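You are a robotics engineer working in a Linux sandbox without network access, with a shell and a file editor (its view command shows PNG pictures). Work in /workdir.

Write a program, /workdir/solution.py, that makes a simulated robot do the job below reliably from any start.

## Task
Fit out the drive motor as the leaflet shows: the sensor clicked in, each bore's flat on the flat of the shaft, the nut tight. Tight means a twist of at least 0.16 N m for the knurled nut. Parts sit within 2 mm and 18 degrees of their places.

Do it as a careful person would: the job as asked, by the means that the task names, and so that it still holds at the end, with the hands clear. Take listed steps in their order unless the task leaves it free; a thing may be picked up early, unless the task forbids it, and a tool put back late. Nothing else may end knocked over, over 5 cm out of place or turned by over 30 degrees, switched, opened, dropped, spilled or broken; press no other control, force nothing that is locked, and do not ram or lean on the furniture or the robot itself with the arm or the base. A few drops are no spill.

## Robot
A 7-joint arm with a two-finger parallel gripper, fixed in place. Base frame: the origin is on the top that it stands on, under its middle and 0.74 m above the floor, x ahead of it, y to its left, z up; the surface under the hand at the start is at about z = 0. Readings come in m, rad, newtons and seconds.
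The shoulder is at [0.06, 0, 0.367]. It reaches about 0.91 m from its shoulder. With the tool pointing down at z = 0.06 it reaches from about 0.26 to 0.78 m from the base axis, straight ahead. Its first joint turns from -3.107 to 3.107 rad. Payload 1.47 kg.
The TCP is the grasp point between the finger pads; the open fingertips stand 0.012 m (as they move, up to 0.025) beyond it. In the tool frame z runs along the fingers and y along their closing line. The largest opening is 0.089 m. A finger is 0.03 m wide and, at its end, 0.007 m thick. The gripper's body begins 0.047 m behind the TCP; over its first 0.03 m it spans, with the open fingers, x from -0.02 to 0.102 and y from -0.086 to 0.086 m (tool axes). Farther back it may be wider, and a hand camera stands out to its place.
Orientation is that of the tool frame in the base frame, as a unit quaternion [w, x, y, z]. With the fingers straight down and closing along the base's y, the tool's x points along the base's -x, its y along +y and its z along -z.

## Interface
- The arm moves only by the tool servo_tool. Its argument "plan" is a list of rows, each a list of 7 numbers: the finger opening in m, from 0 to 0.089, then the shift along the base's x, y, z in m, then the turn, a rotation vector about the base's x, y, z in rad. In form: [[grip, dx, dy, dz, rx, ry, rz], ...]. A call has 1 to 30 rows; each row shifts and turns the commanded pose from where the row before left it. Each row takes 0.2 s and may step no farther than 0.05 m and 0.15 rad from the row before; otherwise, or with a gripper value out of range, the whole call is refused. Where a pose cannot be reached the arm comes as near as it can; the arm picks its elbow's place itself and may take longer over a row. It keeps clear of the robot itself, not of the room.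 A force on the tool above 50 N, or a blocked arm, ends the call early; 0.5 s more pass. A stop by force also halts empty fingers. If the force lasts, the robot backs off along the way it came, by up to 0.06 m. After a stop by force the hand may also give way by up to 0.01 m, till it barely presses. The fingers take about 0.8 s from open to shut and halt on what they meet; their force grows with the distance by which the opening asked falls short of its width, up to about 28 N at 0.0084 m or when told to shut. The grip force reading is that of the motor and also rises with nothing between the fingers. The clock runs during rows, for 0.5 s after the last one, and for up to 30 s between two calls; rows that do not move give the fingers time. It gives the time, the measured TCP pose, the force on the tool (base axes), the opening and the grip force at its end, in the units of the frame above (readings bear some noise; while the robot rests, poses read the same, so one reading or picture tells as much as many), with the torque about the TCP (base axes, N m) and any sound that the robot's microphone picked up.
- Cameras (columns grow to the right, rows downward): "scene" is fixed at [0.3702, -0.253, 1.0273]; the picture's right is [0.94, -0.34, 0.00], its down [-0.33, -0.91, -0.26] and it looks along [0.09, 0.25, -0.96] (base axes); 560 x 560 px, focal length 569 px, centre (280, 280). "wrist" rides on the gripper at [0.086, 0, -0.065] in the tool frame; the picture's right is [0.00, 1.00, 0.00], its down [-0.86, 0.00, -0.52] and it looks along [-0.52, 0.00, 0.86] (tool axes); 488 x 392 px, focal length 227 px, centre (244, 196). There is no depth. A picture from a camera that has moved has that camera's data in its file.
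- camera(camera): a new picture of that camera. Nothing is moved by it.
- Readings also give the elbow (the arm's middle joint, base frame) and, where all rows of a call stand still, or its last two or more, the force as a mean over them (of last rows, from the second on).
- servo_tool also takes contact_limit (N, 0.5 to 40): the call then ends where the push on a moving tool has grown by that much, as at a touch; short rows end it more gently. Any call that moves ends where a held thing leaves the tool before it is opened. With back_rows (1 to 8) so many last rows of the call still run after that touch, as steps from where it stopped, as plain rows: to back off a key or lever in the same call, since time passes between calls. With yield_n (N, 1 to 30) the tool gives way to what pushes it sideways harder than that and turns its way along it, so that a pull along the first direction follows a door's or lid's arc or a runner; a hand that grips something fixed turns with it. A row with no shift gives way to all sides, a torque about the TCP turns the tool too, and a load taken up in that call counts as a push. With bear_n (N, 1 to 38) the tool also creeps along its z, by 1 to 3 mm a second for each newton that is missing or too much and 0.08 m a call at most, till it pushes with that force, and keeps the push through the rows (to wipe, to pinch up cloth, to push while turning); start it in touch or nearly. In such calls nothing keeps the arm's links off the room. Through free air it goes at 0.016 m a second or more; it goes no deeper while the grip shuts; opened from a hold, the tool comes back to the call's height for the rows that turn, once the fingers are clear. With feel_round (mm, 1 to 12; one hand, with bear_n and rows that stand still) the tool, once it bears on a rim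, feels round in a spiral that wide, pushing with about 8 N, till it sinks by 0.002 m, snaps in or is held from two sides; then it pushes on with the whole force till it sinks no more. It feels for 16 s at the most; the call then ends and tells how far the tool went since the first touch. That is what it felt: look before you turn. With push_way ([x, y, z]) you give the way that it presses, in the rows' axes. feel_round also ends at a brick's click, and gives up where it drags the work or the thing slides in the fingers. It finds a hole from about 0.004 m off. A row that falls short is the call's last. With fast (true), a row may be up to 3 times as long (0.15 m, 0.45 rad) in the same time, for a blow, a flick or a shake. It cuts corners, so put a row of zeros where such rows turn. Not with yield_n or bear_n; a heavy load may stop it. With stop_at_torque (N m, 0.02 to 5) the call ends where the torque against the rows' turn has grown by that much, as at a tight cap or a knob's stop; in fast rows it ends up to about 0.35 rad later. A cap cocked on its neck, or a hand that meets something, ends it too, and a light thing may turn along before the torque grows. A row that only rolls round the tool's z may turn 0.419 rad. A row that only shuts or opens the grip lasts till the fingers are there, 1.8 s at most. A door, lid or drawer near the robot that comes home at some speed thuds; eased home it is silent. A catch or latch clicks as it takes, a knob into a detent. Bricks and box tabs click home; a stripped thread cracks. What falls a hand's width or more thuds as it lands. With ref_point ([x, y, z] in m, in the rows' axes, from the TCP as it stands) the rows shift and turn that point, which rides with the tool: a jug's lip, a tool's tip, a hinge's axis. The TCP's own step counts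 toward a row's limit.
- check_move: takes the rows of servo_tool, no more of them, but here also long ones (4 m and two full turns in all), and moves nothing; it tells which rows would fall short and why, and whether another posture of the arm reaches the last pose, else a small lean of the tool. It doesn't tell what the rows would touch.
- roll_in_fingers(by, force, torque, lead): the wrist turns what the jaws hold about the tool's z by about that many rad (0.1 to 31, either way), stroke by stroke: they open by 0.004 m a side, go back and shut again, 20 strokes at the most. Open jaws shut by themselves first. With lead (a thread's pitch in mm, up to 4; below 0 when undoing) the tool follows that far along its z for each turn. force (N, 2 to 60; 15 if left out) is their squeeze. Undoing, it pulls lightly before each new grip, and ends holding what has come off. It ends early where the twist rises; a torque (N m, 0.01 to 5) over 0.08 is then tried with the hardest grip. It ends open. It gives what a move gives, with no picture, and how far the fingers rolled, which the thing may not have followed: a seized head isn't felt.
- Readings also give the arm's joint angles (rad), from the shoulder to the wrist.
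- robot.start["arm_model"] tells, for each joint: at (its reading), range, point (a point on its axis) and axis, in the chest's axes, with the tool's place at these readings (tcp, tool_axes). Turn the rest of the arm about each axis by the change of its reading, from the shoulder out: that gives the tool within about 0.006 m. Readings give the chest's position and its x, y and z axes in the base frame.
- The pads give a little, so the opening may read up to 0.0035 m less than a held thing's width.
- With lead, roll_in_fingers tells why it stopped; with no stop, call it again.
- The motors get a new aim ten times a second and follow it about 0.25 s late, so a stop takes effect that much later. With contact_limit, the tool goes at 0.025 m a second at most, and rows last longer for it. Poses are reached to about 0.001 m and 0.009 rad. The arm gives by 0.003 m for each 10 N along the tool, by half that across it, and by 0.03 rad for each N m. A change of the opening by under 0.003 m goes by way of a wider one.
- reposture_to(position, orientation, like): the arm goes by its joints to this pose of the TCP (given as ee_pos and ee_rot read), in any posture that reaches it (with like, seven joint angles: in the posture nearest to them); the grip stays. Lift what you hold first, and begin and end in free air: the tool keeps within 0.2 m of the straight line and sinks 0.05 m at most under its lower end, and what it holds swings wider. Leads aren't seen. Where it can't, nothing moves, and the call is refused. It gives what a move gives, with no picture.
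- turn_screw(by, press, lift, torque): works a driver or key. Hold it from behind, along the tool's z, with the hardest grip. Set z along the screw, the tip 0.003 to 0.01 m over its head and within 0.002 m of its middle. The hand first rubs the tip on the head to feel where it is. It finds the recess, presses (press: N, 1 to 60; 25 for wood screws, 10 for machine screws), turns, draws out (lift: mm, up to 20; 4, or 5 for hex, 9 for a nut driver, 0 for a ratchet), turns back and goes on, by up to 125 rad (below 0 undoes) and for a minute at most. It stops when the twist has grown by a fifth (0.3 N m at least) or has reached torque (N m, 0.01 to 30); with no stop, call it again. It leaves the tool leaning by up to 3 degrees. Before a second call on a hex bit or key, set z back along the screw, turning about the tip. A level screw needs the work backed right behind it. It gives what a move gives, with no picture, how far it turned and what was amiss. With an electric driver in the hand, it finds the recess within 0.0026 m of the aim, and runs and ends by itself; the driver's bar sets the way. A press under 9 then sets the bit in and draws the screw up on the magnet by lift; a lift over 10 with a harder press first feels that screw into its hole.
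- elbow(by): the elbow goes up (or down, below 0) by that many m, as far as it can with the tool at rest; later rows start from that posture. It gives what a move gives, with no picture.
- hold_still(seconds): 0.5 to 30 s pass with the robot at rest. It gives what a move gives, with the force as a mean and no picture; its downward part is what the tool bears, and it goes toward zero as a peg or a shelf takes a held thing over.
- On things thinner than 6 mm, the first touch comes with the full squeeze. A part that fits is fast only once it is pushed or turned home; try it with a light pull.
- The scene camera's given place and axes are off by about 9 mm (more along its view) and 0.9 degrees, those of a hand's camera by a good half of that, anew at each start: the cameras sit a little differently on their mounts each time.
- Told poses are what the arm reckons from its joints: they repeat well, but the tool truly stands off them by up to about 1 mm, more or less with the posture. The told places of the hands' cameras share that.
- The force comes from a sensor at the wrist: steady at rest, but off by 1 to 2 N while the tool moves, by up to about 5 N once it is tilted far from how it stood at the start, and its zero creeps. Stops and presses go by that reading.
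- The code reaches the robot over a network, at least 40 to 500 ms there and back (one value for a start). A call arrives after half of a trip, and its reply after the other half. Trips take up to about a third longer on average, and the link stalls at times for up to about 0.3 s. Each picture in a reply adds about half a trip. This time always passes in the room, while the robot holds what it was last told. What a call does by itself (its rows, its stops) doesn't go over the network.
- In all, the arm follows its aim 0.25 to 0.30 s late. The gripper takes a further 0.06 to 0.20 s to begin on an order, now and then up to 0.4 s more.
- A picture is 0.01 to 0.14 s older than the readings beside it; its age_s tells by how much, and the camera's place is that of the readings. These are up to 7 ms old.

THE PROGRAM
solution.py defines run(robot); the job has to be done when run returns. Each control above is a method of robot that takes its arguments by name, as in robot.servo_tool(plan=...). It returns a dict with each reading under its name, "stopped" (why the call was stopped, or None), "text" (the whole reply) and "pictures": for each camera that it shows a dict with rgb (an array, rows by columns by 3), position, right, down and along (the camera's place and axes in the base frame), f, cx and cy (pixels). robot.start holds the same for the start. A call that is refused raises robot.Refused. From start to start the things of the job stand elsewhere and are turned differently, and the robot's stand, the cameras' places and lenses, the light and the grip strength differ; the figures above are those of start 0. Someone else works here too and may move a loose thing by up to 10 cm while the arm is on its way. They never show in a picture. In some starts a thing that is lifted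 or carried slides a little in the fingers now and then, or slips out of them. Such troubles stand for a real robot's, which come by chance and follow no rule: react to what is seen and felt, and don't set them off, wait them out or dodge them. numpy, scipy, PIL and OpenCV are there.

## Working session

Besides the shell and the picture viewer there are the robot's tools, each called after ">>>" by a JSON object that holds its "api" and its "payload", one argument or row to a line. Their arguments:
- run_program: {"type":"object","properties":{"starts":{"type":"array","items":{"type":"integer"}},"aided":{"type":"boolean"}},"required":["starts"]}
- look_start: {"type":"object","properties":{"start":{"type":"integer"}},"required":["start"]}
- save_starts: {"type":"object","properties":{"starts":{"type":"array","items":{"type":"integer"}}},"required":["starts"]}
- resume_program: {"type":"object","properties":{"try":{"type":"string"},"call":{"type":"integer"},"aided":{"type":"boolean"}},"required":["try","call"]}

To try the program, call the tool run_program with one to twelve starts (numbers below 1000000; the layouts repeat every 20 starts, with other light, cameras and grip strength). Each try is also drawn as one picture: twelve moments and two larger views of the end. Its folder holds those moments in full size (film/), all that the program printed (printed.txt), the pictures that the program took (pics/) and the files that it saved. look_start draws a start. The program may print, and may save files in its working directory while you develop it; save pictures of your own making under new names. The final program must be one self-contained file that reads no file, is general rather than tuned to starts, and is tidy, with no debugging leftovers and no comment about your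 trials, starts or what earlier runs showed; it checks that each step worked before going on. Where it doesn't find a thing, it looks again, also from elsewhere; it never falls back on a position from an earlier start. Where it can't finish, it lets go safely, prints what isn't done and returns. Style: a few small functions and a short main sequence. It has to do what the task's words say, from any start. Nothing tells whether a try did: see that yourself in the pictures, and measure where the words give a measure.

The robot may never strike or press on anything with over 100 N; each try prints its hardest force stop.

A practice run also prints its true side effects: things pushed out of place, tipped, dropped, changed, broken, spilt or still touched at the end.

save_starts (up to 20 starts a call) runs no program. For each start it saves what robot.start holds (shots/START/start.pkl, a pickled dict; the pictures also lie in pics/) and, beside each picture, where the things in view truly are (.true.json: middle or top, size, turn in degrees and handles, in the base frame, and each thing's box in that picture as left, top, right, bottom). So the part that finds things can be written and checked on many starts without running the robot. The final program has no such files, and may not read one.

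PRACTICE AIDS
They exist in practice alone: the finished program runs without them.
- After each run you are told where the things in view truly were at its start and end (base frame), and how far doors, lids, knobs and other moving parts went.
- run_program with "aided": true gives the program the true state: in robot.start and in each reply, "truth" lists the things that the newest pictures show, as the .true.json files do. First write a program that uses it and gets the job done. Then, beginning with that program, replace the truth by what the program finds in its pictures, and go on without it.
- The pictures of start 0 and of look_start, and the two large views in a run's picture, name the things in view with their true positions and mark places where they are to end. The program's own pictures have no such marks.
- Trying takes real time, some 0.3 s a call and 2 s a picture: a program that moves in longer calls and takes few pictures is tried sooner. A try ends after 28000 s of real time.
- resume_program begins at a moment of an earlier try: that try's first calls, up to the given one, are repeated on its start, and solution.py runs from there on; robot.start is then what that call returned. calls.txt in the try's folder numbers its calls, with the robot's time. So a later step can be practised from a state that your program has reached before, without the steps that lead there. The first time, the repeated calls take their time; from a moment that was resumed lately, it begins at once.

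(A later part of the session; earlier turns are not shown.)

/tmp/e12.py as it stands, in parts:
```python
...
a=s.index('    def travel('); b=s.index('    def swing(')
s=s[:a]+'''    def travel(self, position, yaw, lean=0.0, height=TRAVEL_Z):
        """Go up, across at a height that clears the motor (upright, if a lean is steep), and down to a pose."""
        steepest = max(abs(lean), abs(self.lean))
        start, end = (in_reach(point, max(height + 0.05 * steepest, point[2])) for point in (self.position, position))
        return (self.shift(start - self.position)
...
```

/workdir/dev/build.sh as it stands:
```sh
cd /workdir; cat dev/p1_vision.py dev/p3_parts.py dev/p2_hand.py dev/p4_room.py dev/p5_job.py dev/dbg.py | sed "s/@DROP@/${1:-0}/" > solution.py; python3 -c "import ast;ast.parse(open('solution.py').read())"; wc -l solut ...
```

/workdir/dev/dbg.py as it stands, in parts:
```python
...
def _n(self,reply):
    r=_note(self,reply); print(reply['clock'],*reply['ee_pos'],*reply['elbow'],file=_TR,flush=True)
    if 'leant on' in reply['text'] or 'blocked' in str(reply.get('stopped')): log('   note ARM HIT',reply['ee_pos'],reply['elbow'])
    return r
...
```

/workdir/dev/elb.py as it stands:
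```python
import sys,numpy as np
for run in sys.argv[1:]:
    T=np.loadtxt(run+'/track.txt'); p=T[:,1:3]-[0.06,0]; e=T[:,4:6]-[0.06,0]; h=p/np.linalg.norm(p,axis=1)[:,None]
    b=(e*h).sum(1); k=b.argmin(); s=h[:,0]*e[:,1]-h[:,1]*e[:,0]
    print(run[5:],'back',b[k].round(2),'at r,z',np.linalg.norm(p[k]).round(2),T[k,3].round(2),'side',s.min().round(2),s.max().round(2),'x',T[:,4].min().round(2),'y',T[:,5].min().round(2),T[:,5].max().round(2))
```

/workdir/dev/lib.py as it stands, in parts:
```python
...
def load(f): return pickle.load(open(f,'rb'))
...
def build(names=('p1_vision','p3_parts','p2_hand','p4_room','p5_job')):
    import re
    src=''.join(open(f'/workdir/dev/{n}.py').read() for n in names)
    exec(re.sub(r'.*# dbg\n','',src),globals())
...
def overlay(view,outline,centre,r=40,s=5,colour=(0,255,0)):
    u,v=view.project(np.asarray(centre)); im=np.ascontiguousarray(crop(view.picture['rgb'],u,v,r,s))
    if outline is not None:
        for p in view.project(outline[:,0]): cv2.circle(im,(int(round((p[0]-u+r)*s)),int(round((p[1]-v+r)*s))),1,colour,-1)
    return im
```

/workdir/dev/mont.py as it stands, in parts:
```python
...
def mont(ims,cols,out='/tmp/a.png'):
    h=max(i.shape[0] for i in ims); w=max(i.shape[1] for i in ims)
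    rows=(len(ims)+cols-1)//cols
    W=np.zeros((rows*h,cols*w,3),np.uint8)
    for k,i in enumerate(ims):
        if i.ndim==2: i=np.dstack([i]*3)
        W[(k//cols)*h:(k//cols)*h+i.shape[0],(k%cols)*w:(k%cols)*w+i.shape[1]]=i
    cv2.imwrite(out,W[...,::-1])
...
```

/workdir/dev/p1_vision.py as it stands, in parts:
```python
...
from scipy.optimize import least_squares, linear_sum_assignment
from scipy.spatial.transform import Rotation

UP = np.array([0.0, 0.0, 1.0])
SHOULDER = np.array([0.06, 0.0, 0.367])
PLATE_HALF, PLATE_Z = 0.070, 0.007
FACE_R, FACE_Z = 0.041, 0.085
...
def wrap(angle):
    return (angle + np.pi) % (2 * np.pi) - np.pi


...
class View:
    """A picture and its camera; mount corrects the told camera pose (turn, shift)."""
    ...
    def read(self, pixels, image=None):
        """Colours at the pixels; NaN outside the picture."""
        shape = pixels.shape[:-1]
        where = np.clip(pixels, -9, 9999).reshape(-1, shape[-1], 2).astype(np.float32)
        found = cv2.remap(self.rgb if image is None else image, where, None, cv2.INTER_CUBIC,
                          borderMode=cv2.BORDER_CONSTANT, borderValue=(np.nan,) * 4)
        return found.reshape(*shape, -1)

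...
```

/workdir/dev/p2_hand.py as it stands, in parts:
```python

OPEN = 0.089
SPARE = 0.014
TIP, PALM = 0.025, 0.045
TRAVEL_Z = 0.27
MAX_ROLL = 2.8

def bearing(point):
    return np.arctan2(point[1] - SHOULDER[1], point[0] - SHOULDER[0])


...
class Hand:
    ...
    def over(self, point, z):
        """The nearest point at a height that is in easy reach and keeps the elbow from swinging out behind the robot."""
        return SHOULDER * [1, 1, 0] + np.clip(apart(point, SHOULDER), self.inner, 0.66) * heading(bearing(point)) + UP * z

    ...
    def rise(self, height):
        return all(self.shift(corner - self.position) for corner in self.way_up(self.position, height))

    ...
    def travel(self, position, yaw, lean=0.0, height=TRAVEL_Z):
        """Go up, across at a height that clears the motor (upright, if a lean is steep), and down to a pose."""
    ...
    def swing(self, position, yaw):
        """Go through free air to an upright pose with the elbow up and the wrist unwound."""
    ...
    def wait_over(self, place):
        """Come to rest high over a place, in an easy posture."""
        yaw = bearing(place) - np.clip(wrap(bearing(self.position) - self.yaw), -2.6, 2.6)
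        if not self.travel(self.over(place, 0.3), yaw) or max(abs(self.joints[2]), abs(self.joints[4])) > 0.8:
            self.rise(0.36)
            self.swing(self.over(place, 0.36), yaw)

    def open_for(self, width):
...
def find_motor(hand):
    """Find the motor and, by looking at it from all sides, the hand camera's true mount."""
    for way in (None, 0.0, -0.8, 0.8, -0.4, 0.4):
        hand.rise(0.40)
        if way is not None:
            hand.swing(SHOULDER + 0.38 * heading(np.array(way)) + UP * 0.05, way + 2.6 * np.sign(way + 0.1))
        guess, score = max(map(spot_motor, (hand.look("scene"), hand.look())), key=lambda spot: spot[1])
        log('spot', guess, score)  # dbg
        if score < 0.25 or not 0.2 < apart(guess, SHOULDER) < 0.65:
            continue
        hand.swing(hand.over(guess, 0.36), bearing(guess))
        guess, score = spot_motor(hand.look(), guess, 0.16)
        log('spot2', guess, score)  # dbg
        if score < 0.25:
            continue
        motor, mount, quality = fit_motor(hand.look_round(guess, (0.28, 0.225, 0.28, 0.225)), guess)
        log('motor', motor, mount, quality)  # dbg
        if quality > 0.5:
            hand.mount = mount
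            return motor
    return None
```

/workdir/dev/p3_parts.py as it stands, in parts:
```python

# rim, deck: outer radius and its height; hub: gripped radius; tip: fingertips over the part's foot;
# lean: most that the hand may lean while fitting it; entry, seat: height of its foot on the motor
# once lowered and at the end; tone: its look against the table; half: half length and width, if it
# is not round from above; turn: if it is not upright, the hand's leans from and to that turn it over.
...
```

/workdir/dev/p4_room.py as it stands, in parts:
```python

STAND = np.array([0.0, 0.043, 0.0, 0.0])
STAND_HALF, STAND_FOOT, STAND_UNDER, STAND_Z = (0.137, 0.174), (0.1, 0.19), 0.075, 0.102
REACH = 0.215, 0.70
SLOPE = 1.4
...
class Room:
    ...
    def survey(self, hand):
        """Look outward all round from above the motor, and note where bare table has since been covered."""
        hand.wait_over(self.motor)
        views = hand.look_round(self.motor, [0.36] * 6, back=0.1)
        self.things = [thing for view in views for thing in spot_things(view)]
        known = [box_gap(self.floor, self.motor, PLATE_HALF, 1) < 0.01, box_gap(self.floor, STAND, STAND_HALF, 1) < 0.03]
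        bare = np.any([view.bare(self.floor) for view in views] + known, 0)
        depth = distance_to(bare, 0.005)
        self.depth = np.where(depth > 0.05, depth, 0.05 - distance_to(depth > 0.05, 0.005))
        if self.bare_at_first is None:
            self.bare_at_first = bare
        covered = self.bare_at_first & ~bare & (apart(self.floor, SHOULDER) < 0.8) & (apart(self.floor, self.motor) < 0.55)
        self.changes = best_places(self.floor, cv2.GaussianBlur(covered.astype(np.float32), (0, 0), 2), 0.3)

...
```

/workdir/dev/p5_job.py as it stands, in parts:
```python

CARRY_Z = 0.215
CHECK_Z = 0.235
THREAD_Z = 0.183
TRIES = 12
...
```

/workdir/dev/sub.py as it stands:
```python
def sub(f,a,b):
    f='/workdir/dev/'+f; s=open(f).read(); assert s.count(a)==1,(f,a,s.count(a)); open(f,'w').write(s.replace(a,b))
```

```bash
cd /workdir; grep -n "ARM HIT" runs/039_start74/log.txt runs/039_start134/log.txt; python3 - <<'E'
import numpy as np
for run in ('039_start74','039_start134'):
    T=np.loadtxt(f'runs/{run}/track.txt'); p=T[:,1:3]-[0.06,0]; e=T[:,4:6]-[0.06,0]; h=p/np.linalg.norm(p,axis=1)[:,None]
    s=h[:,0]*e[:,1]-h[:,1]*e[:,0]; k=T[:,5].argmin()
    print(run)
    for i in range(max(k-22,0),k+6): print(T[i].round(3).tolist(), s[i].round(2))
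E
head -c 1500 runs/039_start74/calls.txt
```

```text
runs/039_start74/log.txt:35:   note ARM HIT [0.3203, 0.2231, 0.2978] [0.146, -0.162, 0.601]
runs/039_start134/log.txt:36:   note ARM HIT [0.3209, 0.2207, 0.2983] [0.1389, -0.1589, 0.6059]
039_start74
[76.7, 0.279, 0.349, 0.144, 0.141, 0.063, 0.646] -0.03
[78.7, 0.28, 0.349, 0.122, 0.16, 0.073, 0.638] -0.05
[80.2, 0.28, 0.349, 0.122, 0.16, 0.073, 0.638] -0.05
[82.0, 0.28, 0.349, 0.122, 0.16, 0.073, 0.638] -0.05
[83.4, 0.279, 0.349, 0.233, 0.068, 0.038, 0.662] 0.01
[84.3, 0.279, 0.348, 0.27, 0.045, 0.029, 0.663] 0.03
[87.0, 0.227, 0.639, 0.3, 0.172, 0.218, 0.537] -0.05
[88.5, 0.226, 0.638, 0.3, 0.172, 0.216, 0.538] -0.05
[91.3, 0.227, 0.639, 0.27, 0.195, 0.213, 0.525] -0.08
[93.3, 0.232, 0.663, 0.078, 0.2, 0.255, 0.431] -0.07
[94.6, 0.232, 0.662, 0.067, 0.204, 0.254, 0.425] -0.08
[97.0, 0.232, 0.662, 0.027, 0.199, 0.261, 0.398] -0.07
[98.7, 0.232, 0.662, 0.026, 0.199, 0.261, 0.398] -0.07
[100.7, 0.226, 0.639, 0.241, 0.198, 0.216, 0.518] -0.08
[103.8, 0.281, 0.381, 0.242, 0.22, -0.015, 0.618] -0.15
[104.8, 0.28, 0.382, 0.242, 0.219, -0.015, 0.618] -0.15
[110.3, 0.28, 0.38, 0.148, 0.25, 0.018, 0.596] -0.16
[111.7, 0.28, 0.38, 0.148, 0.25, 0.018, 0.596] -0.16
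[113.4, 0.28, 0.382, 0.148, 0.251, 0.02, 0.595] -0.16
[114.7, 0.28, 0.381, 0.235, 0.218, -0.014, 0.619] -0.14
[115.7, 0.28, 0.381, 0.27, 0.21, -0.025, 0.623] -0.14
[118.6, 0.32, 0.223, 0.298, 0.146, -0.162, 0.601] -0.18
[119.4, 0.32, 0.223, 0.321, 0.145, -0.166, 0.599] -0.18
[120.5, 0.334, 0.234, 0.361, 0.15, -0.152, 0.607] -0.17
[124.3, 0.352, 0.211, 0.36, 0.007, -0.037, 0.658] 0.0
[125.7, 0.352, 0.211, 0.36, 0.007, -0.037, 0.658] 0.0
[128.4, 0.351, 0.212, 0.27, 0.039, -0.031, 0.662] -0.01
[129.6, 0.298, 0.173, 0.186, 0.028, -0.041, 0.66] -0.01
039_start134
[77.0, 0.281, 0.35, 0.131, 0.152, 0.07, 0.641] -0.04
[79.7, 0.28, 0.35, 0.122, 0.159, 0.074, 0.638] -0.04
[81.1, 0.28, 0.35, 0.122, 0.159, 0.074, 0.638] -0.04
[82.5, 0.28, 0.35, 0.122, 0.159, 0.074, 0.638] -0.04
[83.8, 0.28, 0.35, 0.235, 0.069, 0.038, 0.662] 0.01
[84.6, 0.28, 0.35, 0.27, 0.048, 0.03, 0.663] 0.03
[87.2, 0.225, 0.639, 0.3, 0.171, 0.216, 0.539] -0.05
[88.7, 0.225, 0.639, 0.3, 0.171, 0.216, 0.539] -0.05
[91.6, 0.224, 0.639, 0.27, 0.192, 0.214, 0.527] -0.07
[93.6, 0.23, 0.662, 0.077, 0.202, 0.253, 0.432] -0.07
[94.6, 0.232, 0.662, 0.067, 0.202, 0.255, 0.426] -0.07
[97.0, 0.23, 0.662, 0.026, 0.198, 0.261, 0.402] -0.07
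[98.7, 0.23, 0.662, 0.028, 0.198, 0.261, 0.402] -0.07
[100.8, 0.224, 0.639, 0.242, 0.2, 0.215, 0.518] -0.08
[103.8, 0.279, 0.379, 0.242, 0.212, -0.016, 0.623] -0.14
[104.8, 0.28, 0.38, 0.242, 0.212, -0.015, 0.622] -0.14
[110.2, 0.28, 0.38, 0.149, 0.246, 0.021, 0.599] -0.15
[111.5, 0.28, 0.38, 0.149, 0.245, 0.021, 0.599] -0.15
[113.2, 0.28, 0.38, 0.149, 0.245, 0.021, 0.599] -0.15
[114.4, 0.279, 0.379, 0.235, 0.211, -0.011, 0.623] -0.14
[115.4, 0.279, 0.38, 0.27, 0.203, -0.021, 0.627] -0.13
[118.2, 0.321, 0.221, 0.298, 0.139, -0.159, 0.606] -0.17
[119.1, 0.321, 0.221, 0.319, 0.138, -0.163, 0.604] -0.17
[120.1, 0.335, 0.233, 0.36, 0.143, -0.149, 0.611] -0.17
[123.7, 0.355, 0.208, 0.36, 0.01, -0.036, 0.658] -0.0
[125.1, 0.355, 0.208, 0.36, 0.008, -0.037, 0.658] -0.0
[127.7, 0.354, 0.207, 0.27, 0.039, -0.032, 0.662] -0.01
[128.9, 0.301, 0.169, 0.187, 0.028, -0.042, 0.66] -0.02
1 1.0 s servo_tool
2 1.1 s camera
3 1.3 s camera
4 5.3 s reposture_to
5 5.4 s camera
6 10.5 s servo_tool
7 10.7 s camera
8 14.6 s servo_tool
9 14.7 s camera
10 18.6 s servo_tool
11 18.7 s camera
12 22.6 s servo_tool
13 22.8 s camera
14 25.2 s servo_tool
15 26.4 s servo_tool
16 28.1 s servo_tool
17 28.2 s camera
18 31.1 s servo_tool
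19 31.2 s camera
20 34.1 s servo_tool
21 34.2 s camera
22 37.2 s servo_tool
23 37.3 s camera
24 40.2 s servo_tool
25 40.3 s camera
26 43.2 s servo_tool
27 43.4 s camera
28 44.8 s servo_tool
29 46.6 s servo_tool
30 48.2 s servo_tool
31 50.8 s servo_tool
32 52.9 s servo_tool
33 53.0 s camera
34 55.5 s servo_tool
35 58.7 s servo_tool
36 60.8 s servo_tool
37 60.9 s camera
38 62.7 s servo_tool
39 65.1 s servo_tool
40 66.8 s servo_tool
41 66.9 s camera
42 69.0 s servo_tool
43 73.9 s servo_tool
44 75.6 s servo_tool
45 75.7 s camera
46 76.7 s servo_tool
47 78.7 s servo_tool
48 78.8 s camera
49 80.2 s servo_tool
50 82.0 s servo_tool
51 83.4 s servo_tool
52 84.3 s servo_tool
53 87.0 s servo_tool
54 88.5 s servo_tool
55 91.3 s servo_tool
56 93.3 s servo_tool
57 93.4 s camera
58 94.6 s servo_tool
59 97.0 s servo_tool
60 98.7 s servo_tool
61 98.8 s camera
62 100.7 s servo_tool
63 103.8 s servo_tool
64 103.9 s camera
65 104.8 s servo_tool
66 110.3 s servo_tool
67 110.4 s camera
68 111.7 s servo_tool
69 113.4 s servo_tool
70 114.7 s servo_tool
71 114.8 s camera
72 115.7 s servo_tool
73 118.6 s servo_tool
74 119.4 s servo_tool
75 120.5 s servo_tool
76 124.3 s repo
```

```bash
cd /workdir; cat > solution.py <<'E'
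import numpy as np
def run(robot):
    r=robot.start
    print(r['clock'],r['ee_pos'],r['elbow'],r['joint angles'])
    for by in (0.2,0.2):
        r=robot.elbow(by=by); print(r['text'])
E
```

```text
(no output)
```

>>> {"api": "resume_program", "payload": {
  "try": "039_start74",
  "call": 72
}}

```text
start 74: the program ran to its end; ended at 118 s after 2 calls; force stops 0; side effects: none; picture: runs/040_start74/film.png
truly, at the start (base frame, m): shaft spacer middle [0.231, 0.662, 0.005], turned -130.0 degrees; magnet disc middle [0.299, 0.169, 0.007], turned 85.0 degrees; cooling fan middle [0.111, 0.349, 0.01], turned -98.0 degrees; iron flywheel middle [0.388, 0.677, 0.012], turned -17.0 degrees; belt pulley middle [0.389, 0.278, 0.01], turned 95.0 degrees; thrust washer middle [0.23, 0.16, 0.014], turned -90.0 degrees; speed sensor middle [0.424, 0.456, 0.012], turned 52.0 degrees; knurled nut middle [0.331, 0.521, 0.007], turned 105.0 degrees; motor leaflet middle [0.605, 0.355, 0.133], turned -90.0 degrees
truly, at the end (base frame, m): shaft spacer middle [0.28, 0.38, 0.093], turned -62.0 degrees; magnet disc middle [0.299, 0.169, 0.007], turned 85.0 degrees; cooling fan middle [0.111, 0.349, 0.01], turned -98.0 degrees; iron flywheel middle [0.388, 0.677, 0.012], turned -17.0 degrees; belt pulley middle [0.389, 0.278, 0.01], turned 95.0 degrees; thrust washer middle [0.23, 0.16, 0.014], turned -90.0 degrees; speed sensor middle [0.28, 0.349, 0.097], turned -91.0 degrees; knurled nut middle [0.331, 0.521, 0.007], turned 105.0 degrees; motor leaflet middle [0.605, 0.355, 0.133], turned -90.0 degrees
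115.7 [0.2799, 0.3808, 0.2702] [0.21, -0.025, 0.623] [-0.513, 0.529, 1.684, 2.218, -0.606, 1.072, 0.461]
clock: 117.0
ee_pos: [0.2801, 0.381, 0.2699]
ee_rot: [-0.001, 0.866, 0.5, 0.0]
contact_force: [0.1, 0.3, -0.1]
ft_torque: [-0.05, 0.02, -0.01]
grip_width: 0.0336
finger_force: 0.1
joint angles: [-0.698, 0.157, 1.775, 2.246, -0.188, 0.935, 0.145]
elbow: [0.1199, 0.017, 0.658]
out of reach, approached as far as the arm can: row 1
chest position: [0.0002, -0.0, 0.3669]
chest axes: [[1.0, 0.0, 0.0], [0.0, 1.0, 0.0], [0.0, 0.0, 1.0]]
clock: 118.0
ee_pos: [0.2799, 0.3812, 0.2701]
ee_rot: [-0.001, 0.866, 0.5, 0.0]
contact_force: [0.1, 0.3, 0.1]
ft_torque: [-0.05, 0.01, -0.01]
grip_width: 0.0336
finger_force: 0.0
joint angles: [-0.698, 0.159, 1.775, 2.244, -0.19, 0.935, 0.147]
elbow: [0.1199, 0.017, 0.658]
out of reach, approached as far as the arm can: row 1
chest position: [0.0002, -0.0, 0.3669]
chest axes: [[1.0, 0.0, 0.0], [0.0, 1.0, 0.0], [0.0, 0.0, 1.0]]
```

```bash
cd /workdir; python3 - <<'E'
import sys; sys.path.insert(0,'/workdir/dev')
from sub import sub
sub('p2_hand.py','''        """Come to rest high over a place, in an easy posture."""
        yaw = bearing(place) - np.clip(wrap(bearing(self.position) - self.yaw), -2.6, 2.6)
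        if not self.travel(self.over(place, 0.3), yaw) or max(abs(self.joints[2]), abs(self.joints[4])) > 0.8:
            self.rise(0.36)
            self.swing(self.over(place, 0.36), yaw)
''','''        """Come to rest high over a place, by the joints: along straight lines the elbow drifts out sideways."""
        self.rise(SWING_Z)
        self.swing(self.over(place, SWING_Z), bearing(place) - np.clip(wrap(bearing(self.position) - self.yaw), -2.6, 2.6))
''')
sub('p2_hand.py','TRAVEL_Z = 0.27\n','TRAVEL_Z, SWING_Z = 0.27, 0.36\n')
sub('p2_hand.py','hand.swing(hand.over(guess, 0.36), bearing(guess))','hand.swing(hand.over(guess, SWING_Z), bearing(guess))')
sub('p4_room.py','[0.36] * 6','[SWING_Z] * 6')
sub('dbg.py',"*reply['elbow'],file=_TR","*reply['elbow'],*reply['joint angles'],file=_TR")
E
sh dev/build.sh 0
```

```text
1082 solution.py
```

>>> {"api": "run_program", "payload": {
  "starts": [74,134,154,116,123,136],
  "aided": true
}}

```text
start 74: the program ran to its end; ended at 546 s after 250 calls; force stops 0; side effects: none; picture: runs/041_start74/film.png
truly, at the start (base frame, m): shaft spacer middle [0.231, 0.662, 0.005], turned -130.0 degrees; magnet disc middle [0.299, 0.169, 0.007], turned 85.0 degrees; cooling fan middle [0.111, 0.349, 0.01], turned -98.0 degrees; iron flywheel middle [0.388, 0.677, 0.012], turned -17.0 degrees; belt pulley middle [0.389, 0.278, 0.01], turned 95.0 degrees; thrust washer middle [0.23, 0.16, 0.014], turned -90.0 degrees; speed sensor middle [0.424, 0.456, 0.012], turned 52.0 degrees; knurled nut middle [0.331, 0.521, 0.007], turned 105.0 degrees; motor leaflet middle [0.605, 0.355, 0.133], turned -90.0 degrees
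truly, at the end (base frame, m): iron flywheel middle [0.279, 0.38, 0.143], turned -88.0 degrees; belt pulley middle [0.28, 0.38, 0.165], turned -89.0 degrees; knurled nut middle [0.28, 0.38, 0.187], turned 102.0 degrees; motor leaflet middle [0.605, 0.355, 0.133], turned -90.0 degrees
All parts are on and the nut is tight.

start 134: the program ran to its end; ended at 486 s after 219 calls; force stops 0; side effects: none; picture: runs/041_start134/film.png
truly, at the start (base frame, m): shaft spacer middle [0.231, 0.662, 0.005], turned -130.0 degrees; magnet disc middle [0.299, 0.169, 0.007], turned 85.0 degrees; cooling fan middle [0.111, 0.349, 0.01], turned -98.0 degrees; iron flywheel middle [0.388, 0.677, 0.012], turned -17.0 degrees; belt pulley middle [0.389, 0.278, 0.01], turned 95.0 degrees; thrust washer middle [0.23, 0.16, 0.014], turned -90.0 degrees; speed sensor middle [0.424, 0.456, 0.012], turned 52.0 degrees; knurled nut middle [0.331, 0.521, 0.007], turned 105.0 degrees
truly, at the end (base frame, m): cooling fan middle [0.28, 0.38, 0.121], turned -91.0 degrees; iron flywheel middle [0.28, 0.38, 0.143], turned -91.0 degrees; belt pulley middle [0.28, 0.38, 0.165], turned -89.0 degrees; knurled nut middle [0.28, 0.38, 0.187], turned 96.0 degrees; motor leaflet middle [0.605, 0.355, 0.133], turned -90.0 degrees
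All parts are on and the nut is tight.

start 154: the program ran to its end; ended at 537 s after 237 calls; force stops 0; side effects: none; picture: runs/041_start154/film.png
truly, at the start (base frame, m): shaft spacer middle [0.231, 0.662, 0.005], turned -130.0 degrees; magnet disc middle [0.299, 0.169, 0.007], turned 85.0 degrees; cooling fan middle [0.111, 0.349, 0.01], turned -98.0 degrees; iron flywheel middle [0.388, 0.677, 0.012], turned -17.0 degrees; belt pulley middle [0.389, 0.278, 0.01], turned 95.0 degrees; thrust washer middle [0.23, 0.16, 0.014], turned -90.0 degrees; speed sensor middle [0.424, 0.456, 0.012], turned 52.0 degrees; knurled nut middle [0.331, 0.521, 0.007], turned 105.0 degrees
truly, at the end (base frame, m): iron flywheel middle [0.28, 0.38, 0.143], turned -88.0 degrees; belt pulley middle [0.28, 0.38, 0.165], turned -89.0 degrees; knurled nut middle [0.28, 0.38, 0.187], turned 102.0 degrees; motor leaflet middle [0.605, 0.355, 0.133], turned -90.0 degrees
All parts are on and the nut is tight.

start 116: the program ran to its end; ended at 477 s after 204 calls; force stops 0; side effects: none; picture: runs/041_start116/film.png
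truly, at the start (base frame, m): shaft spacer middle [0.21, 0.199, 0.005], turned -166.0 degrees; magnet disc middle [0.462, -0.175, 0.007], turned -39.0 degrees; cooling fan middle [0.556, 0.021, 0.01], turned 170.0 degrees; iron flywheel middle [0.336, 0.168, 0.012], turned 89.0 degrees; belt pulley middle [0.48, 0.133, 0.01], turned 2.0 degrees; thrust washer middle [0.544, -0.219, 0.014], turned -45.0 degrees; speed sensor middle [0.436, -0.315, 0.012], turned 32.0 degrees; knurled nut middle [0.312, 0.022, 0.007], turned 57.0 degrees; motor leaflet middle [0.644, 0.185, 0.133], turned -46.0 degrees
truly, at the end (base frame, m): cooling fan middle [0.424, -0.028, 0.121], turned -45.0 degrees; iron flywheel middle [0.425, -0.028, 0.143], turned -43.0 degrees; belt pulley middle [0.425, -0.028, 0.165], turned -44.0 degrees; speed sensor middle [0.446, -0.05, 0.097], turned -45.0 degrees; knurled nut middle [0.424, -0.028, 0.187], turned 121.0 degrees; motor leaflet middle [0.644, 0.185, 0.133], turned -46.0 degrees
All parts are on and the nut is tight.

start 123: the program ran to its end; ended at 738 s after 347 calls; force stops 0; side effects: none; picture: runs/041_start123/film.png
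truly, at the start (base frame, m): shaft spacer middle [0.195, -0.103, 0.005], turned -77.0 degrees; magnet disc middle [0.392, -0.575, 0.007], turned 106.0 degrees; cooling fan middle [0.42, -0.268, 0.01], turned -172.0 degrees; iron flywheel middle [0.145, -0.317, 0.012], turned -103.0 degrees; belt pulley middle [0.388, -0.104, 0.01], turned 124.0 degrees; thrust washer middle [0.23, -0.54, 0.014], turned -90.0 degrees; speed sensor middle [0.309, -0.186, 0.012], turned -60.0 degrees; knurled nut middle [0.212, -0.204, 0.007], turned -69.0 degrees; motor leaflet middle [0.606, -0.402, 0.133], turned -91.0 degrees
truly, at the end (base frame, m): shaft spacer middle [0.28, -0.32, 0.093], turned -141.0 degrees; magnet disc middle [0.28, -0.32, 0.104], turned -91.0 degrees; cooling fan middle [0.28, -0.32, 0.121], turned -90.0 degrees; iron flywheel middle [0.28, -0.32, 0.143], turned -89.0 degrees; belt pulley middle [0.281, -0.32, 0.165], turned -90.0 degrees; thrust washer middle [0.28, -0.319, 0.177], turned -135.0 degrees; knurled nut middle [0.28, -0.32, 0.187], turned -11.0 degrees; motor leaflet middle [0.606, -0.402, 0.133], turned -91.0 degrees
All parts are on and the nut is tight.

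start 136: the program ran to its end; ended at 534 s after 222 calls; force stops 0; side effects: none; picture: runs/041_start136/film.png
truly, at the start (base frame, m): shaft spacer middle [0.21, 0.199, 0.005], turned -166.0 degrees; magnet disc middle [0.462, -0.175, 0.007], turned -39.0 degrees; cooling fan middle [0.556, 0.021, 0.01], turned 170.0 degrees; iron flywheel middle [0.336, 0.168, 0.012], turned 89.0 degrees; belt pulley middle [0.48, 0.133, 0.01], turned 2.0 degrees; thrust washer middle [0.544, -0.219, 0.014], turned -45.0 degrees; speed sensor middle [0.436, -0.315, 0.012], turned 32.0 degrees; knurled nut middle [0.312, 0.022, 0.007], turned 57.0 degrees; motor leaflet middle [0.644, 0.185, 0.133], turned -46.0 degrees
truly, at the end (base frame, m): cooling fan middle [0.424, -0.028, 0.121], turned -45.0 degrees; iron flywheel middle [0.425, -0.028, 0.143], turned -43.0 degrees; belt pulley middle [0.424, -0.029, 0.165], turned -45.0 degrees; speed sensor middle [0.446, -0.05, 0.097], turned 135.0 degrees; knurled nut middle [0.424, -0.028, 0.187], turned 121.0 degrees; motor leaflet middle [0.644, 0.185, 0.133], turned -46.0 degrees
All parts are on and the nut is tight.
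```

```bash
cd /workdir; python3 dev/elb.py runs/041_*; python3 dev/events.py runs/041_* | sed 's/\[array[^|]*\])\]//g'; grep -c "hardest press" runs/041_*/log.txt; python3 - <<'E'
import numpy as np,glob
for run in sorted(glob.glob('runs/041_*')):
    T=np.loadtxt(f'{run}/track.txt'); p=T[:,1:3]-[0.06,0]; e=T[:,4:6]-[0.06,0]; h=p/np.linalg.norm(p,axis=1)[:,None]
    s=h[:,0]*e[:,1]-h[:,1]*e[:,0]; k=abs(s).argmax()
    print(run, np.percentile(abs(s),[50,90,100]).round(2))
    if run.endswith(('74','116')):
      for i in range(max(k-12,0),k+2): print('  ',T[i].round(2).tolist(), s[i].round(2))
E
```

```text
041_start116 back -0.1 at r,z 0.33 0.36 side -0.09 0.23 x -0.04 y -0.14 0.22
041_start123 back -0.13 at r,z 0.17 0.15 side -0.14 0.09 x -0.06 y -0.24 0.11
041_start134 back -0.1 at r,z 0.33 0.36 side -0.04 0.03 x -0.02 y -0.07 0.28
041_start136 back -0.1 at r,z 0.33 0.36 side -0.09 0.22 x -0.04 y -0.12 0.19
041_start154 back -0.12 at r,z 0.29 0.28 side -0.05 0.07 x -0.02 y -0.1 0.29
041_start74 back -0.09 at r,z 0.33 0.36 side -0.06 0.04 x -0.03 y -0.07 0.28
041_start116 sensor0 | spacer0 | disc0 | fan0 | flywheel0 | pulley0 | washer0 | nut0 f
041_start123 sensor0 f | spacer0 aside | spacer1 SLID[ 0.2  0.5 -2.7 -1.4]t0 | disc0 q0.04 ([0.447, -0.595, 0.007], 0, 32)  | fan0 LEFT[ 0.42 -0.27  0.25]row 20 q0.3 | fan1 q0.23 ([0.365, -0.22, 0.01], 180, 50)  askew180 LEFT[ 0.39 -0.19  0.32]row 7 | fan2 q0.21 ([0.445, -0.246, 0.01], 180, 59)  askew180 aside | fan3 | flywheel0 | pulley0 | washer0 f | nut0
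041_start134 sensor0 | spacer0 | disc0 | fan0 | flywheel0 aside | flywheel1 | pulley0 | washer0 | nut0 f
041_start136 sensor0 f | spacer0 | disc0 | fan0 | flywheel0 | pulley0 askew0 q0.17 ([0.389, 0.16, 0.01], 0, 45)  | washer0 | nut0
041_start154 sensor0 | spacer0 | disc0 q0.05 ([0.366, 0.184, 0.007], 0, 28)  | fan0 | flywheel0 aside | flywheel1 SLID[-0.9 -0.8 -3.7  0.8]t4 | pulley0 | washer0 | nut0
041_start74 sensor0 | spacer0 | disc0 | fan0 SLID[ 2.5 -0.2 -0.5  3.7]t1 | flywheel0 LEFT[0.35 0.6  0.27]row 7 | flywheel1 q0.11 ([0.369, 0.644, 0.012], 0, 41)  LEFT[0.34 0.6  0.26]row 6 q0.22 | flywheel2 | pulley0 | washer0 SLID[-0.4  0.  -0.4 -4.9]t2 | nut0
runs/041_start116/log.txt:0
runs/041_start123/log.txt:0
runs/041_start134/log.txt:0
runs/041_start136/log.txt:0
runs/041_start154/log.txt:0
runs/041_start74/log.txt:0
runs/041_start116 [0.   0.03 0.23]
   [0.0, 0.46, -0.08, 0.29, 0.15, 0.22, 0.55, -1.76, -0.95, 1.25, 2.26, 0.9, 1.4, 2.22] 0.23
   [1.2, 0.45, -0.08, 0.4, 0.14, 0.2, 0.57, -1.76, -0.89, 1.06, 2.04, 0.74, 1.62, 2.28] 0.21
runs/041_start123 [0.01 0.05 0.14]
runs/041_start134 [0.01 0.03 0.04]
runs/041_start136 [0.01 0.04 0.22]
runs/041_start154 [0.01 0.03 0.07]
runs/041_start74 [0.01 0.03 0.06]
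   [0.0, 0.44, 0.13, 0.32, 0.07, -0.05, 0.66, 1.11, -0.28, -0.73, 2.27, -0.21, 1.09, -2.64] -0.05
   [1.0, 0.44, 0.13, 0.4, 0.06, -0.06, 0.66, 1.1, -0.33, -0.67, 2.09, -0.21, 1.32, -2.63] -0.06
   [5.2, 0.27, 0.38, 0.36, 0.07, 0.01, 0.66, 1.08, -0.14, -0.02, 2.1, -0.0, 1.18, 0.01] -0.0
```

```bash
cd /workdir; cat dev/mont.py; ls runs/041_start136 | head -40; ls *.png dev/*.png /tmp/*.png 2>/dev/null | head -50; cat start0/pics/000_scene.true.json 2>/dev/null | head -c 1500; ls shots | wc -l
```

```text
import sys,pickle,numpy as np,cv2
def mont(ims,cols,out='/tmp/a.png'):
    h=max(i.shape[0] for i in ims); w=max(i.shape[1] for i in ims)
    rows=(len(ims)+cols-1)//cols
    W=np.zeros((rows*h,cols*w,3),np.uint8)
    for k,i in enumerate(ims):
        if i.ndim==2: i=np.dstack([i]*3)
        W[(k//cols)*h:(k//cols)*h+i.shape[0],(k%cols)*w:(k%cols)*w+i.shape[1]]=i
    cv2.imwrite(out,W[...,::-1])
def crop(im,u,v,r,s):
    M=np.array([[s,0,-(u-r)*s],[0,s,-(v-r)*s]],float)
    return cv2.warpAffine(np.asarray(im),M,(int(2*r*s),int(2*r*s)),flags=cv2.INTER_CUBIC)
if __name__=='__main__':
    cols=int(sys.argv[1]); s=float(sys.argv[2])
    ims=[]
    for f in sys.argv[3:]:
        im=np.asarray(pickle.load(open(f,'rb'))['pic']['rgb']) if f.endswith('pkl') else cv2.imread(f)[...,::-1]
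        ims.append(cv2.resize(im,None,fx=s,fy=s,interpolation=cv2.INTER_CUBIC))
    mont(ims,cols)
calls.txt
d_001_scene_find_motor.pkl
d_002_wrist_find_motor.pkl
d_003_wrist_find_motor.pkl
d_004_wrist_find_motor.pkl
d_005_wrist_find_motor.pkl
d_006_wrist_find_motor.pkl
d_007_wrist_find_motor.pkl
d_008_wrist_survey.pkl
d_009_wrist_survey.pkl
d_010_wrist_survey.pkl
d_011_wrist_survey.pkl
d_012_wrist_survey.pkl
d_013_wrist_survey.pkl
d_014_wrist_locate.pkl
d_015_wrist_locate.pkl
d_016_wrist_init.pkl
d_017_wrist_carry.pkl
d_018_wrist_fit_on.pkl
d_019_wrist_locate.pkl
d_020_wrist_init.pkl
d_021_wrist_carry.pkl
d_022_wrist_fit_on.pkl
d_023_wrist_see_on_motor.pkl
d_024_wrist_locate.pkl
d_025_wrist_init.pkl
d_026_wrist_carry.pkl
d_027_wrist_fit_on.pkl
d_028_wrist_see_on_motor.pkl
d_029_wrist_locate.pkl
d_030_wrist_init.pkl
d_031_wrist_carry.pkl
d_032_wrist_fit_on.pkl
d_033_wrist_see_on_motor.pkl
d_034_wrist_locate.pkl
d_035_wrist_init.pkl
d_036_wrist_carry.pkl
d_037_wrist_fit_on.pkl
d_038_wrist_see_on_motor.pkl
d_039_wrist_locate.pkl
/tmp/a.png
/tmp/b.png
/tmp/m.png
/tmp/m0.png
/tmp/m12.png
/tmp/m18.png
/tmp/m6.png
120
```

```bash
cd /workdir; python3 - <<'E'
import sys; sys.path.insert(0,'/workdir/dev')
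from lib import *
import lib; build(); 
from lib import *
ims=[]
for run in ('041_start116','041_start136'):
    for f in sorted(glob.glob(f'runs/{run}/d_0*.pkl'))[13:22]:
        d=load(f); t=d['truth'].get('speed sensor')
        if t and d['tag'] in('locate','fit_on','init') and d['part'] in('speed sensor','shaft spacer') and len(ims)%4<4:
            v=lib.View(d['pic'],d['mount']); ims.append(overlay(v,None,t['centre'],r=36,s=4)); print(f,t['yaw'])
mont(ims,5)
print(t)
# leaflet
best=None
for f in glob.glob('runs/041_start*/d_0*survey.pkl'):
    pass
E
```

```text
runs/041_start116/d_014_wrist_locate.pkl 32.0
runs/041_start116/d_015_wrist_locate.pkl 32.0
runs/041_start116/d_016_wrist_init.pkl 32.0
runs/041_start116/d_018_wrist_fit_on.pkl -45.0
runs/041_start116/d_019_wrist_locate.pkl -45.0
runs/041_start116/d_020_wrist_init.pkl -45.0
runs/041_start116/d_022_wrist_fit_on.pkl -45.0
runs/041_start136/d_014_wrist_locate.pkl 32.0
runs/041_start136/d_015_wrist_locate.pkl 32.0
runs/041_start136/d_016_wrist_init.pkl 31.0
runs/041_start136/d_018_wrist_fit_on.pkl 135.0
runs/041_start136/d_019_wrist_locate.pkl 135.0
runs/041_start136/d_020_wrist_init.pkl 135.0
runs/041_start136/d_022_wrist_fit_on.pkl 135.0
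{'name': 'speed sensor', 'centre': [0.446, -0.05, 0.097], 'size': [0.012, 0.016, 0.023], 'yaw': 135.0, 'tilt': 0, 'foot_top_z': [0.085, 0.108]}
```

View /tmp/a.png

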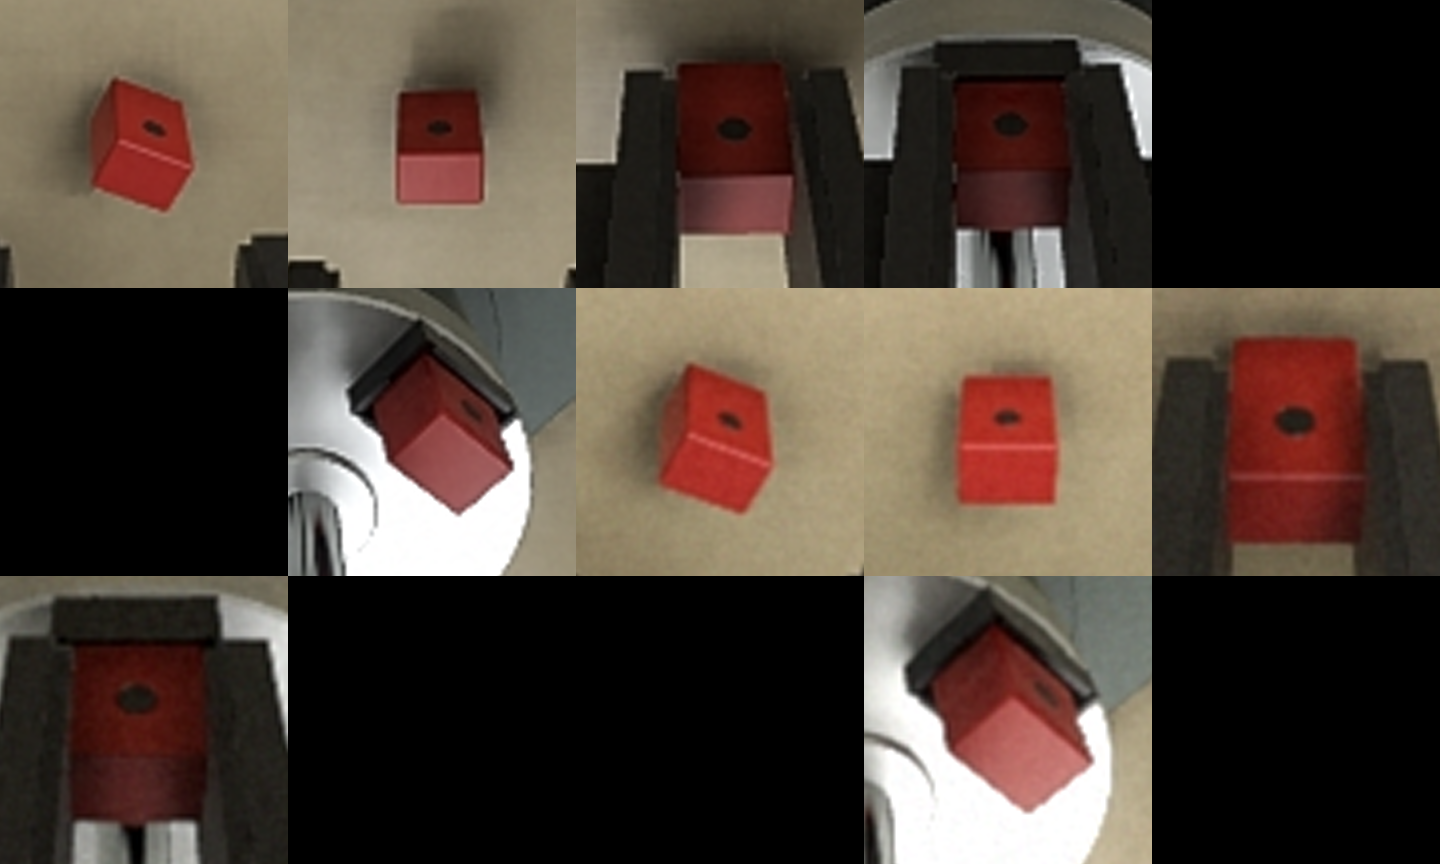

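View /workdir/runs/041_start136/film.png

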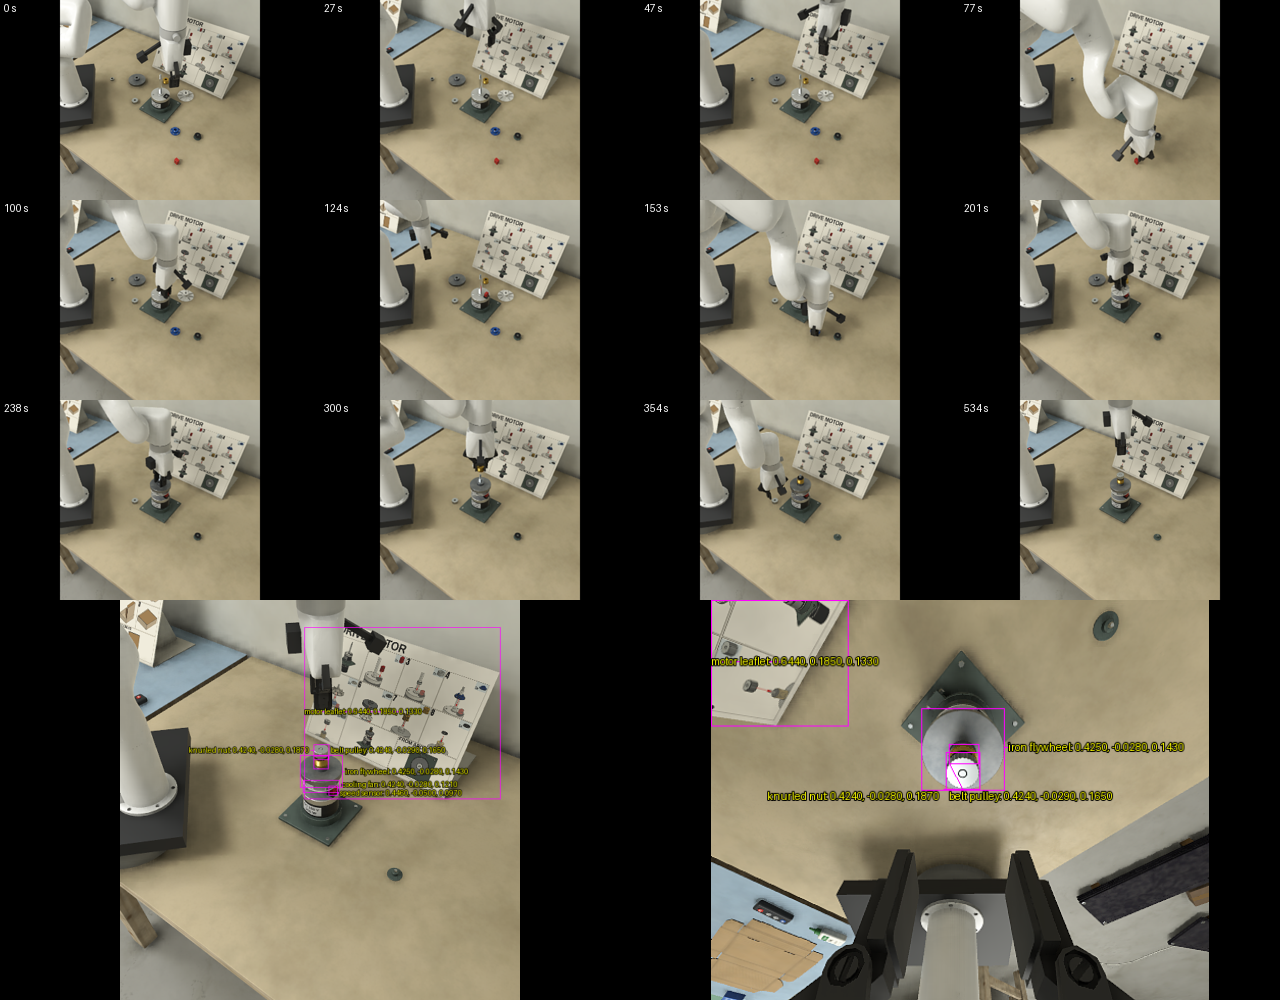

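```bash
cd /workdir; python3 - <<'E'
import sys; sys.path.insert(0,'/workdir/dev')
from sub import sub
s=open('dev/p1_vision.py').read()
if not s.startswith('"""'):
    open('dev/p1_vision.py','w').write('''"""Fit out the drive motor in the leaflet's order: sensor, spacer, disc, fan, flywheel, pulley, washer, nut.

The motor and each part are found by fitting their outlines to the hand camera's pictures. A part is
measured again in the fingers, lowered by feel and checked on its seat before the next one is fetched.
"""
'''+s)
sub('p1_vision.py','''from scipy.spatial.transform import Rotation

UP =''','''from scipy.spatial.transform import Rotation

# ---- Geometry, pictures and the motor's shape

UP =''')
sub('p3_parts.py','\n\n# rim, deck:','\n\n# ---- The parts and how they look\n\n# rim, deck:')
sub('p2_hand.py','\n\nOPEN = 0.089','\n\n# ---- Moving the hand\n\nOPEN = 0.089')
sub('p4_room.py','\n\nSTAND = np','\n\n# ---- The table top and room for the hand\n\nSTAND = np')
sub('p5_job.py','\n\nCARRY_Z = ','\n\n# ---- The job\n\nCARRY_Z = ')
E
cat > dev/final.sh <<'E'
cd /workdir; cat dev/p1_vision.py dev/p3_parts.py dev/p2_hand.py dev/p4_room.py dev/p5_job.py | grep -v '# dbg$' | sed 's/for attempt in range/for _ in range/' > solution.py
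python3 -c "import ast;ast.parse(open('solution.py').read())"; wc -l solution.py; python3 -m pyflakes solution.py 2>&1 | head; awk 'length>120{print FILENAME":"NR": "length}' solution.py
E
sh dev/final.sh; grep -n "log(\|say(\|compare(\|meddle\|truth\|pickle\|open(" solution.py
```

```text
990 solution.py
python3.13: No module named pyflakes
solution.py:273: 128
solution.py:452: 129
solution.py:461: 121
solution.py:462: 122
solution.py:480: 125
solution.py:481: 132
solution.py:506: 123
solution.py:590: 128
solution.py:610: 121
solution.py:616: 123
solution.py:661: 128
solution.py:663: 124
solution.py:671: 124
solution.py:679: 122
solution.py:680: 125
solution.py:737: 122
solution.py:749: 124
solution.py:889: 130
59:        self.logs = np.log(self.rgb + 12)
185:    paleness = np.log(seen[:, 2] / seen[:, :2].sum(1))
192:    r, g, b = np.moveaxis(np.log((np.maximum(colours, 0) + 4) / (table + 4)), -1, 0)
637:        pairs = zip(*linear_sum_assignment(-np.log(likeness + 0.005)))
```

```bash
cd /workdir; awk 'length>120{print NR": "$0}' solution.py; python3 - <<'E'
import ast,collections,re
src=open('solution.py').read(); t=ast.parse(src)
words=collections.Counter(re.findall(r'[A-Za-z_]\w*',src))
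for n in ast.walk(t):
    if isinstance(n,(ast.FunctionDef,ast.ClassDef)) and words[n.name]<2: print('unused def',n.name)
    if isinstance(n,ast.Name) and isinstance(n.ctx,ast.Store) and words[n.id]<2: print('unused name',n.id)
    if isinstance(n,ast.Attribute) and isinstance(n.ctx,ast.Store) and words[n.attr]<2: print('unused attr',n.attr)
    if isinstance(n,ast.FunctionDef):
        loads={m.id for m in ast.walk(n) if isinstance(m,ast.Name) and isinstance(m.ctx,ast.Load)}
        st={m.id for m in ast.walk(n) if isinstance(m,ast.Name) and isinstance(m.ctx,ast.Store)}|{a.arg for a in n.args.args}
        if st-loads-{'_','self'}: print(n.name,st-loads)
        if n.end_lineno-n.lineno>24: print('long',n.name,n.end_lineno-n.lineno)
E
```

```text
273:     Part("speed sensor", 0.0095, 0.023, 0.008, 0.023, 0, False, 0.012, 0.0, 0.085, 0.085, (-0.54, -0.38, 0.86), (0.006, 0.008)),
452:         plan = [[float(v) for v in (self.opening * (k >= shut), *step)] for k, step in enumerate([*steps, *np.zeros((rest, 6))])]
461:         """The nearest point at a height that is in easy reach and keeps the elbow from swinging out behind the robot."""
462:         return SHOULDER * [1, 1, 0] + np.clip(apart(point, SHOULDER), self.inner, 0.66) * heading(bearing(point)) + UP * z
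480:         stages = [self.axes] + [tool_axes(self.yaw + turn * k, self.lean + tip * k) for k in np.arange(1, count + 1) / count]
481:         return self.send([np.r_[way / shifts * (k >= count - shifts), Rotation.from_matrix(stages[k + 1] @ stages[k].T).as_rotvec()]
506:         self.swing(self.over(place, SWING_Z), bearing(place) - np.clip(wrap(bearing(self.position) - self.yaw), -2.6, 2.6))
590:         self.stack = [(motor, FACE_R + 0.002, FACE_Z), (motor, 0.006, STUD_Z), (socket, 0.013, 0.108), (terminals, 0.028, 0.05)]
610:         known = [box_gap(self.floor, self.motor, PLATE_HALF, 1) < 0.01, box_gap(self.floor, STAND, STAND_HALF, 1) < 0.03]
616:         covered = self.bare_at_first & ~bare & (apart(self.floor, SHOULDER) < 0.8) & (apart(self.floor, self.motor) < 0.55)
661:         discs = self.stack + [(thing.place, thing.radius, 0.024) for thing in self.things if apart(thing.place, target) > 0.018]
663:                 np.maximum(box_gap(points, STAND, STAND_HALF, STAND_Z), STAND_UNDER * under - points[..., 2] - (not under)),
671:         room = np.minimum(self.gap(self.floor, nowhere), 0.07) + np.minimum(self.gap(self.floor + UP * 0.09, nowhere), 0.12)
679:     boxes = [((-0.015, 0.015), (half, half + 0.009), (0.0, TIP)), ((-0.015, 0.015), (half, half + 0.016), (-0.02, 0.007)),
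680:              ((-0.018, 0.018), (half, half + 0.054), (-0.07, -0.047, -0.025)), ((-0.038, 0.038), (0, 0.056), (-0.12, -0.07)),
737:             cost = (0.04 * (not direct and not turn_to) + 0.04 * abs(lean) + loyalty * min(abs(wrap(yaw - near_yaw)), 0.5)
749:             position = place * [1, 1, 0] - TIP * tool_axes(yaw, lean)[:, 2] * [1, 1, 0] + UP * hand_depth(grasp.width, lean)
889:     hand.shift(UP * min(max(down - (0.005 if part is NUT else 0.002), lowest) - hand.position[2], 0), step=0.004, contact_limit=9)
long fit_motor 26
```

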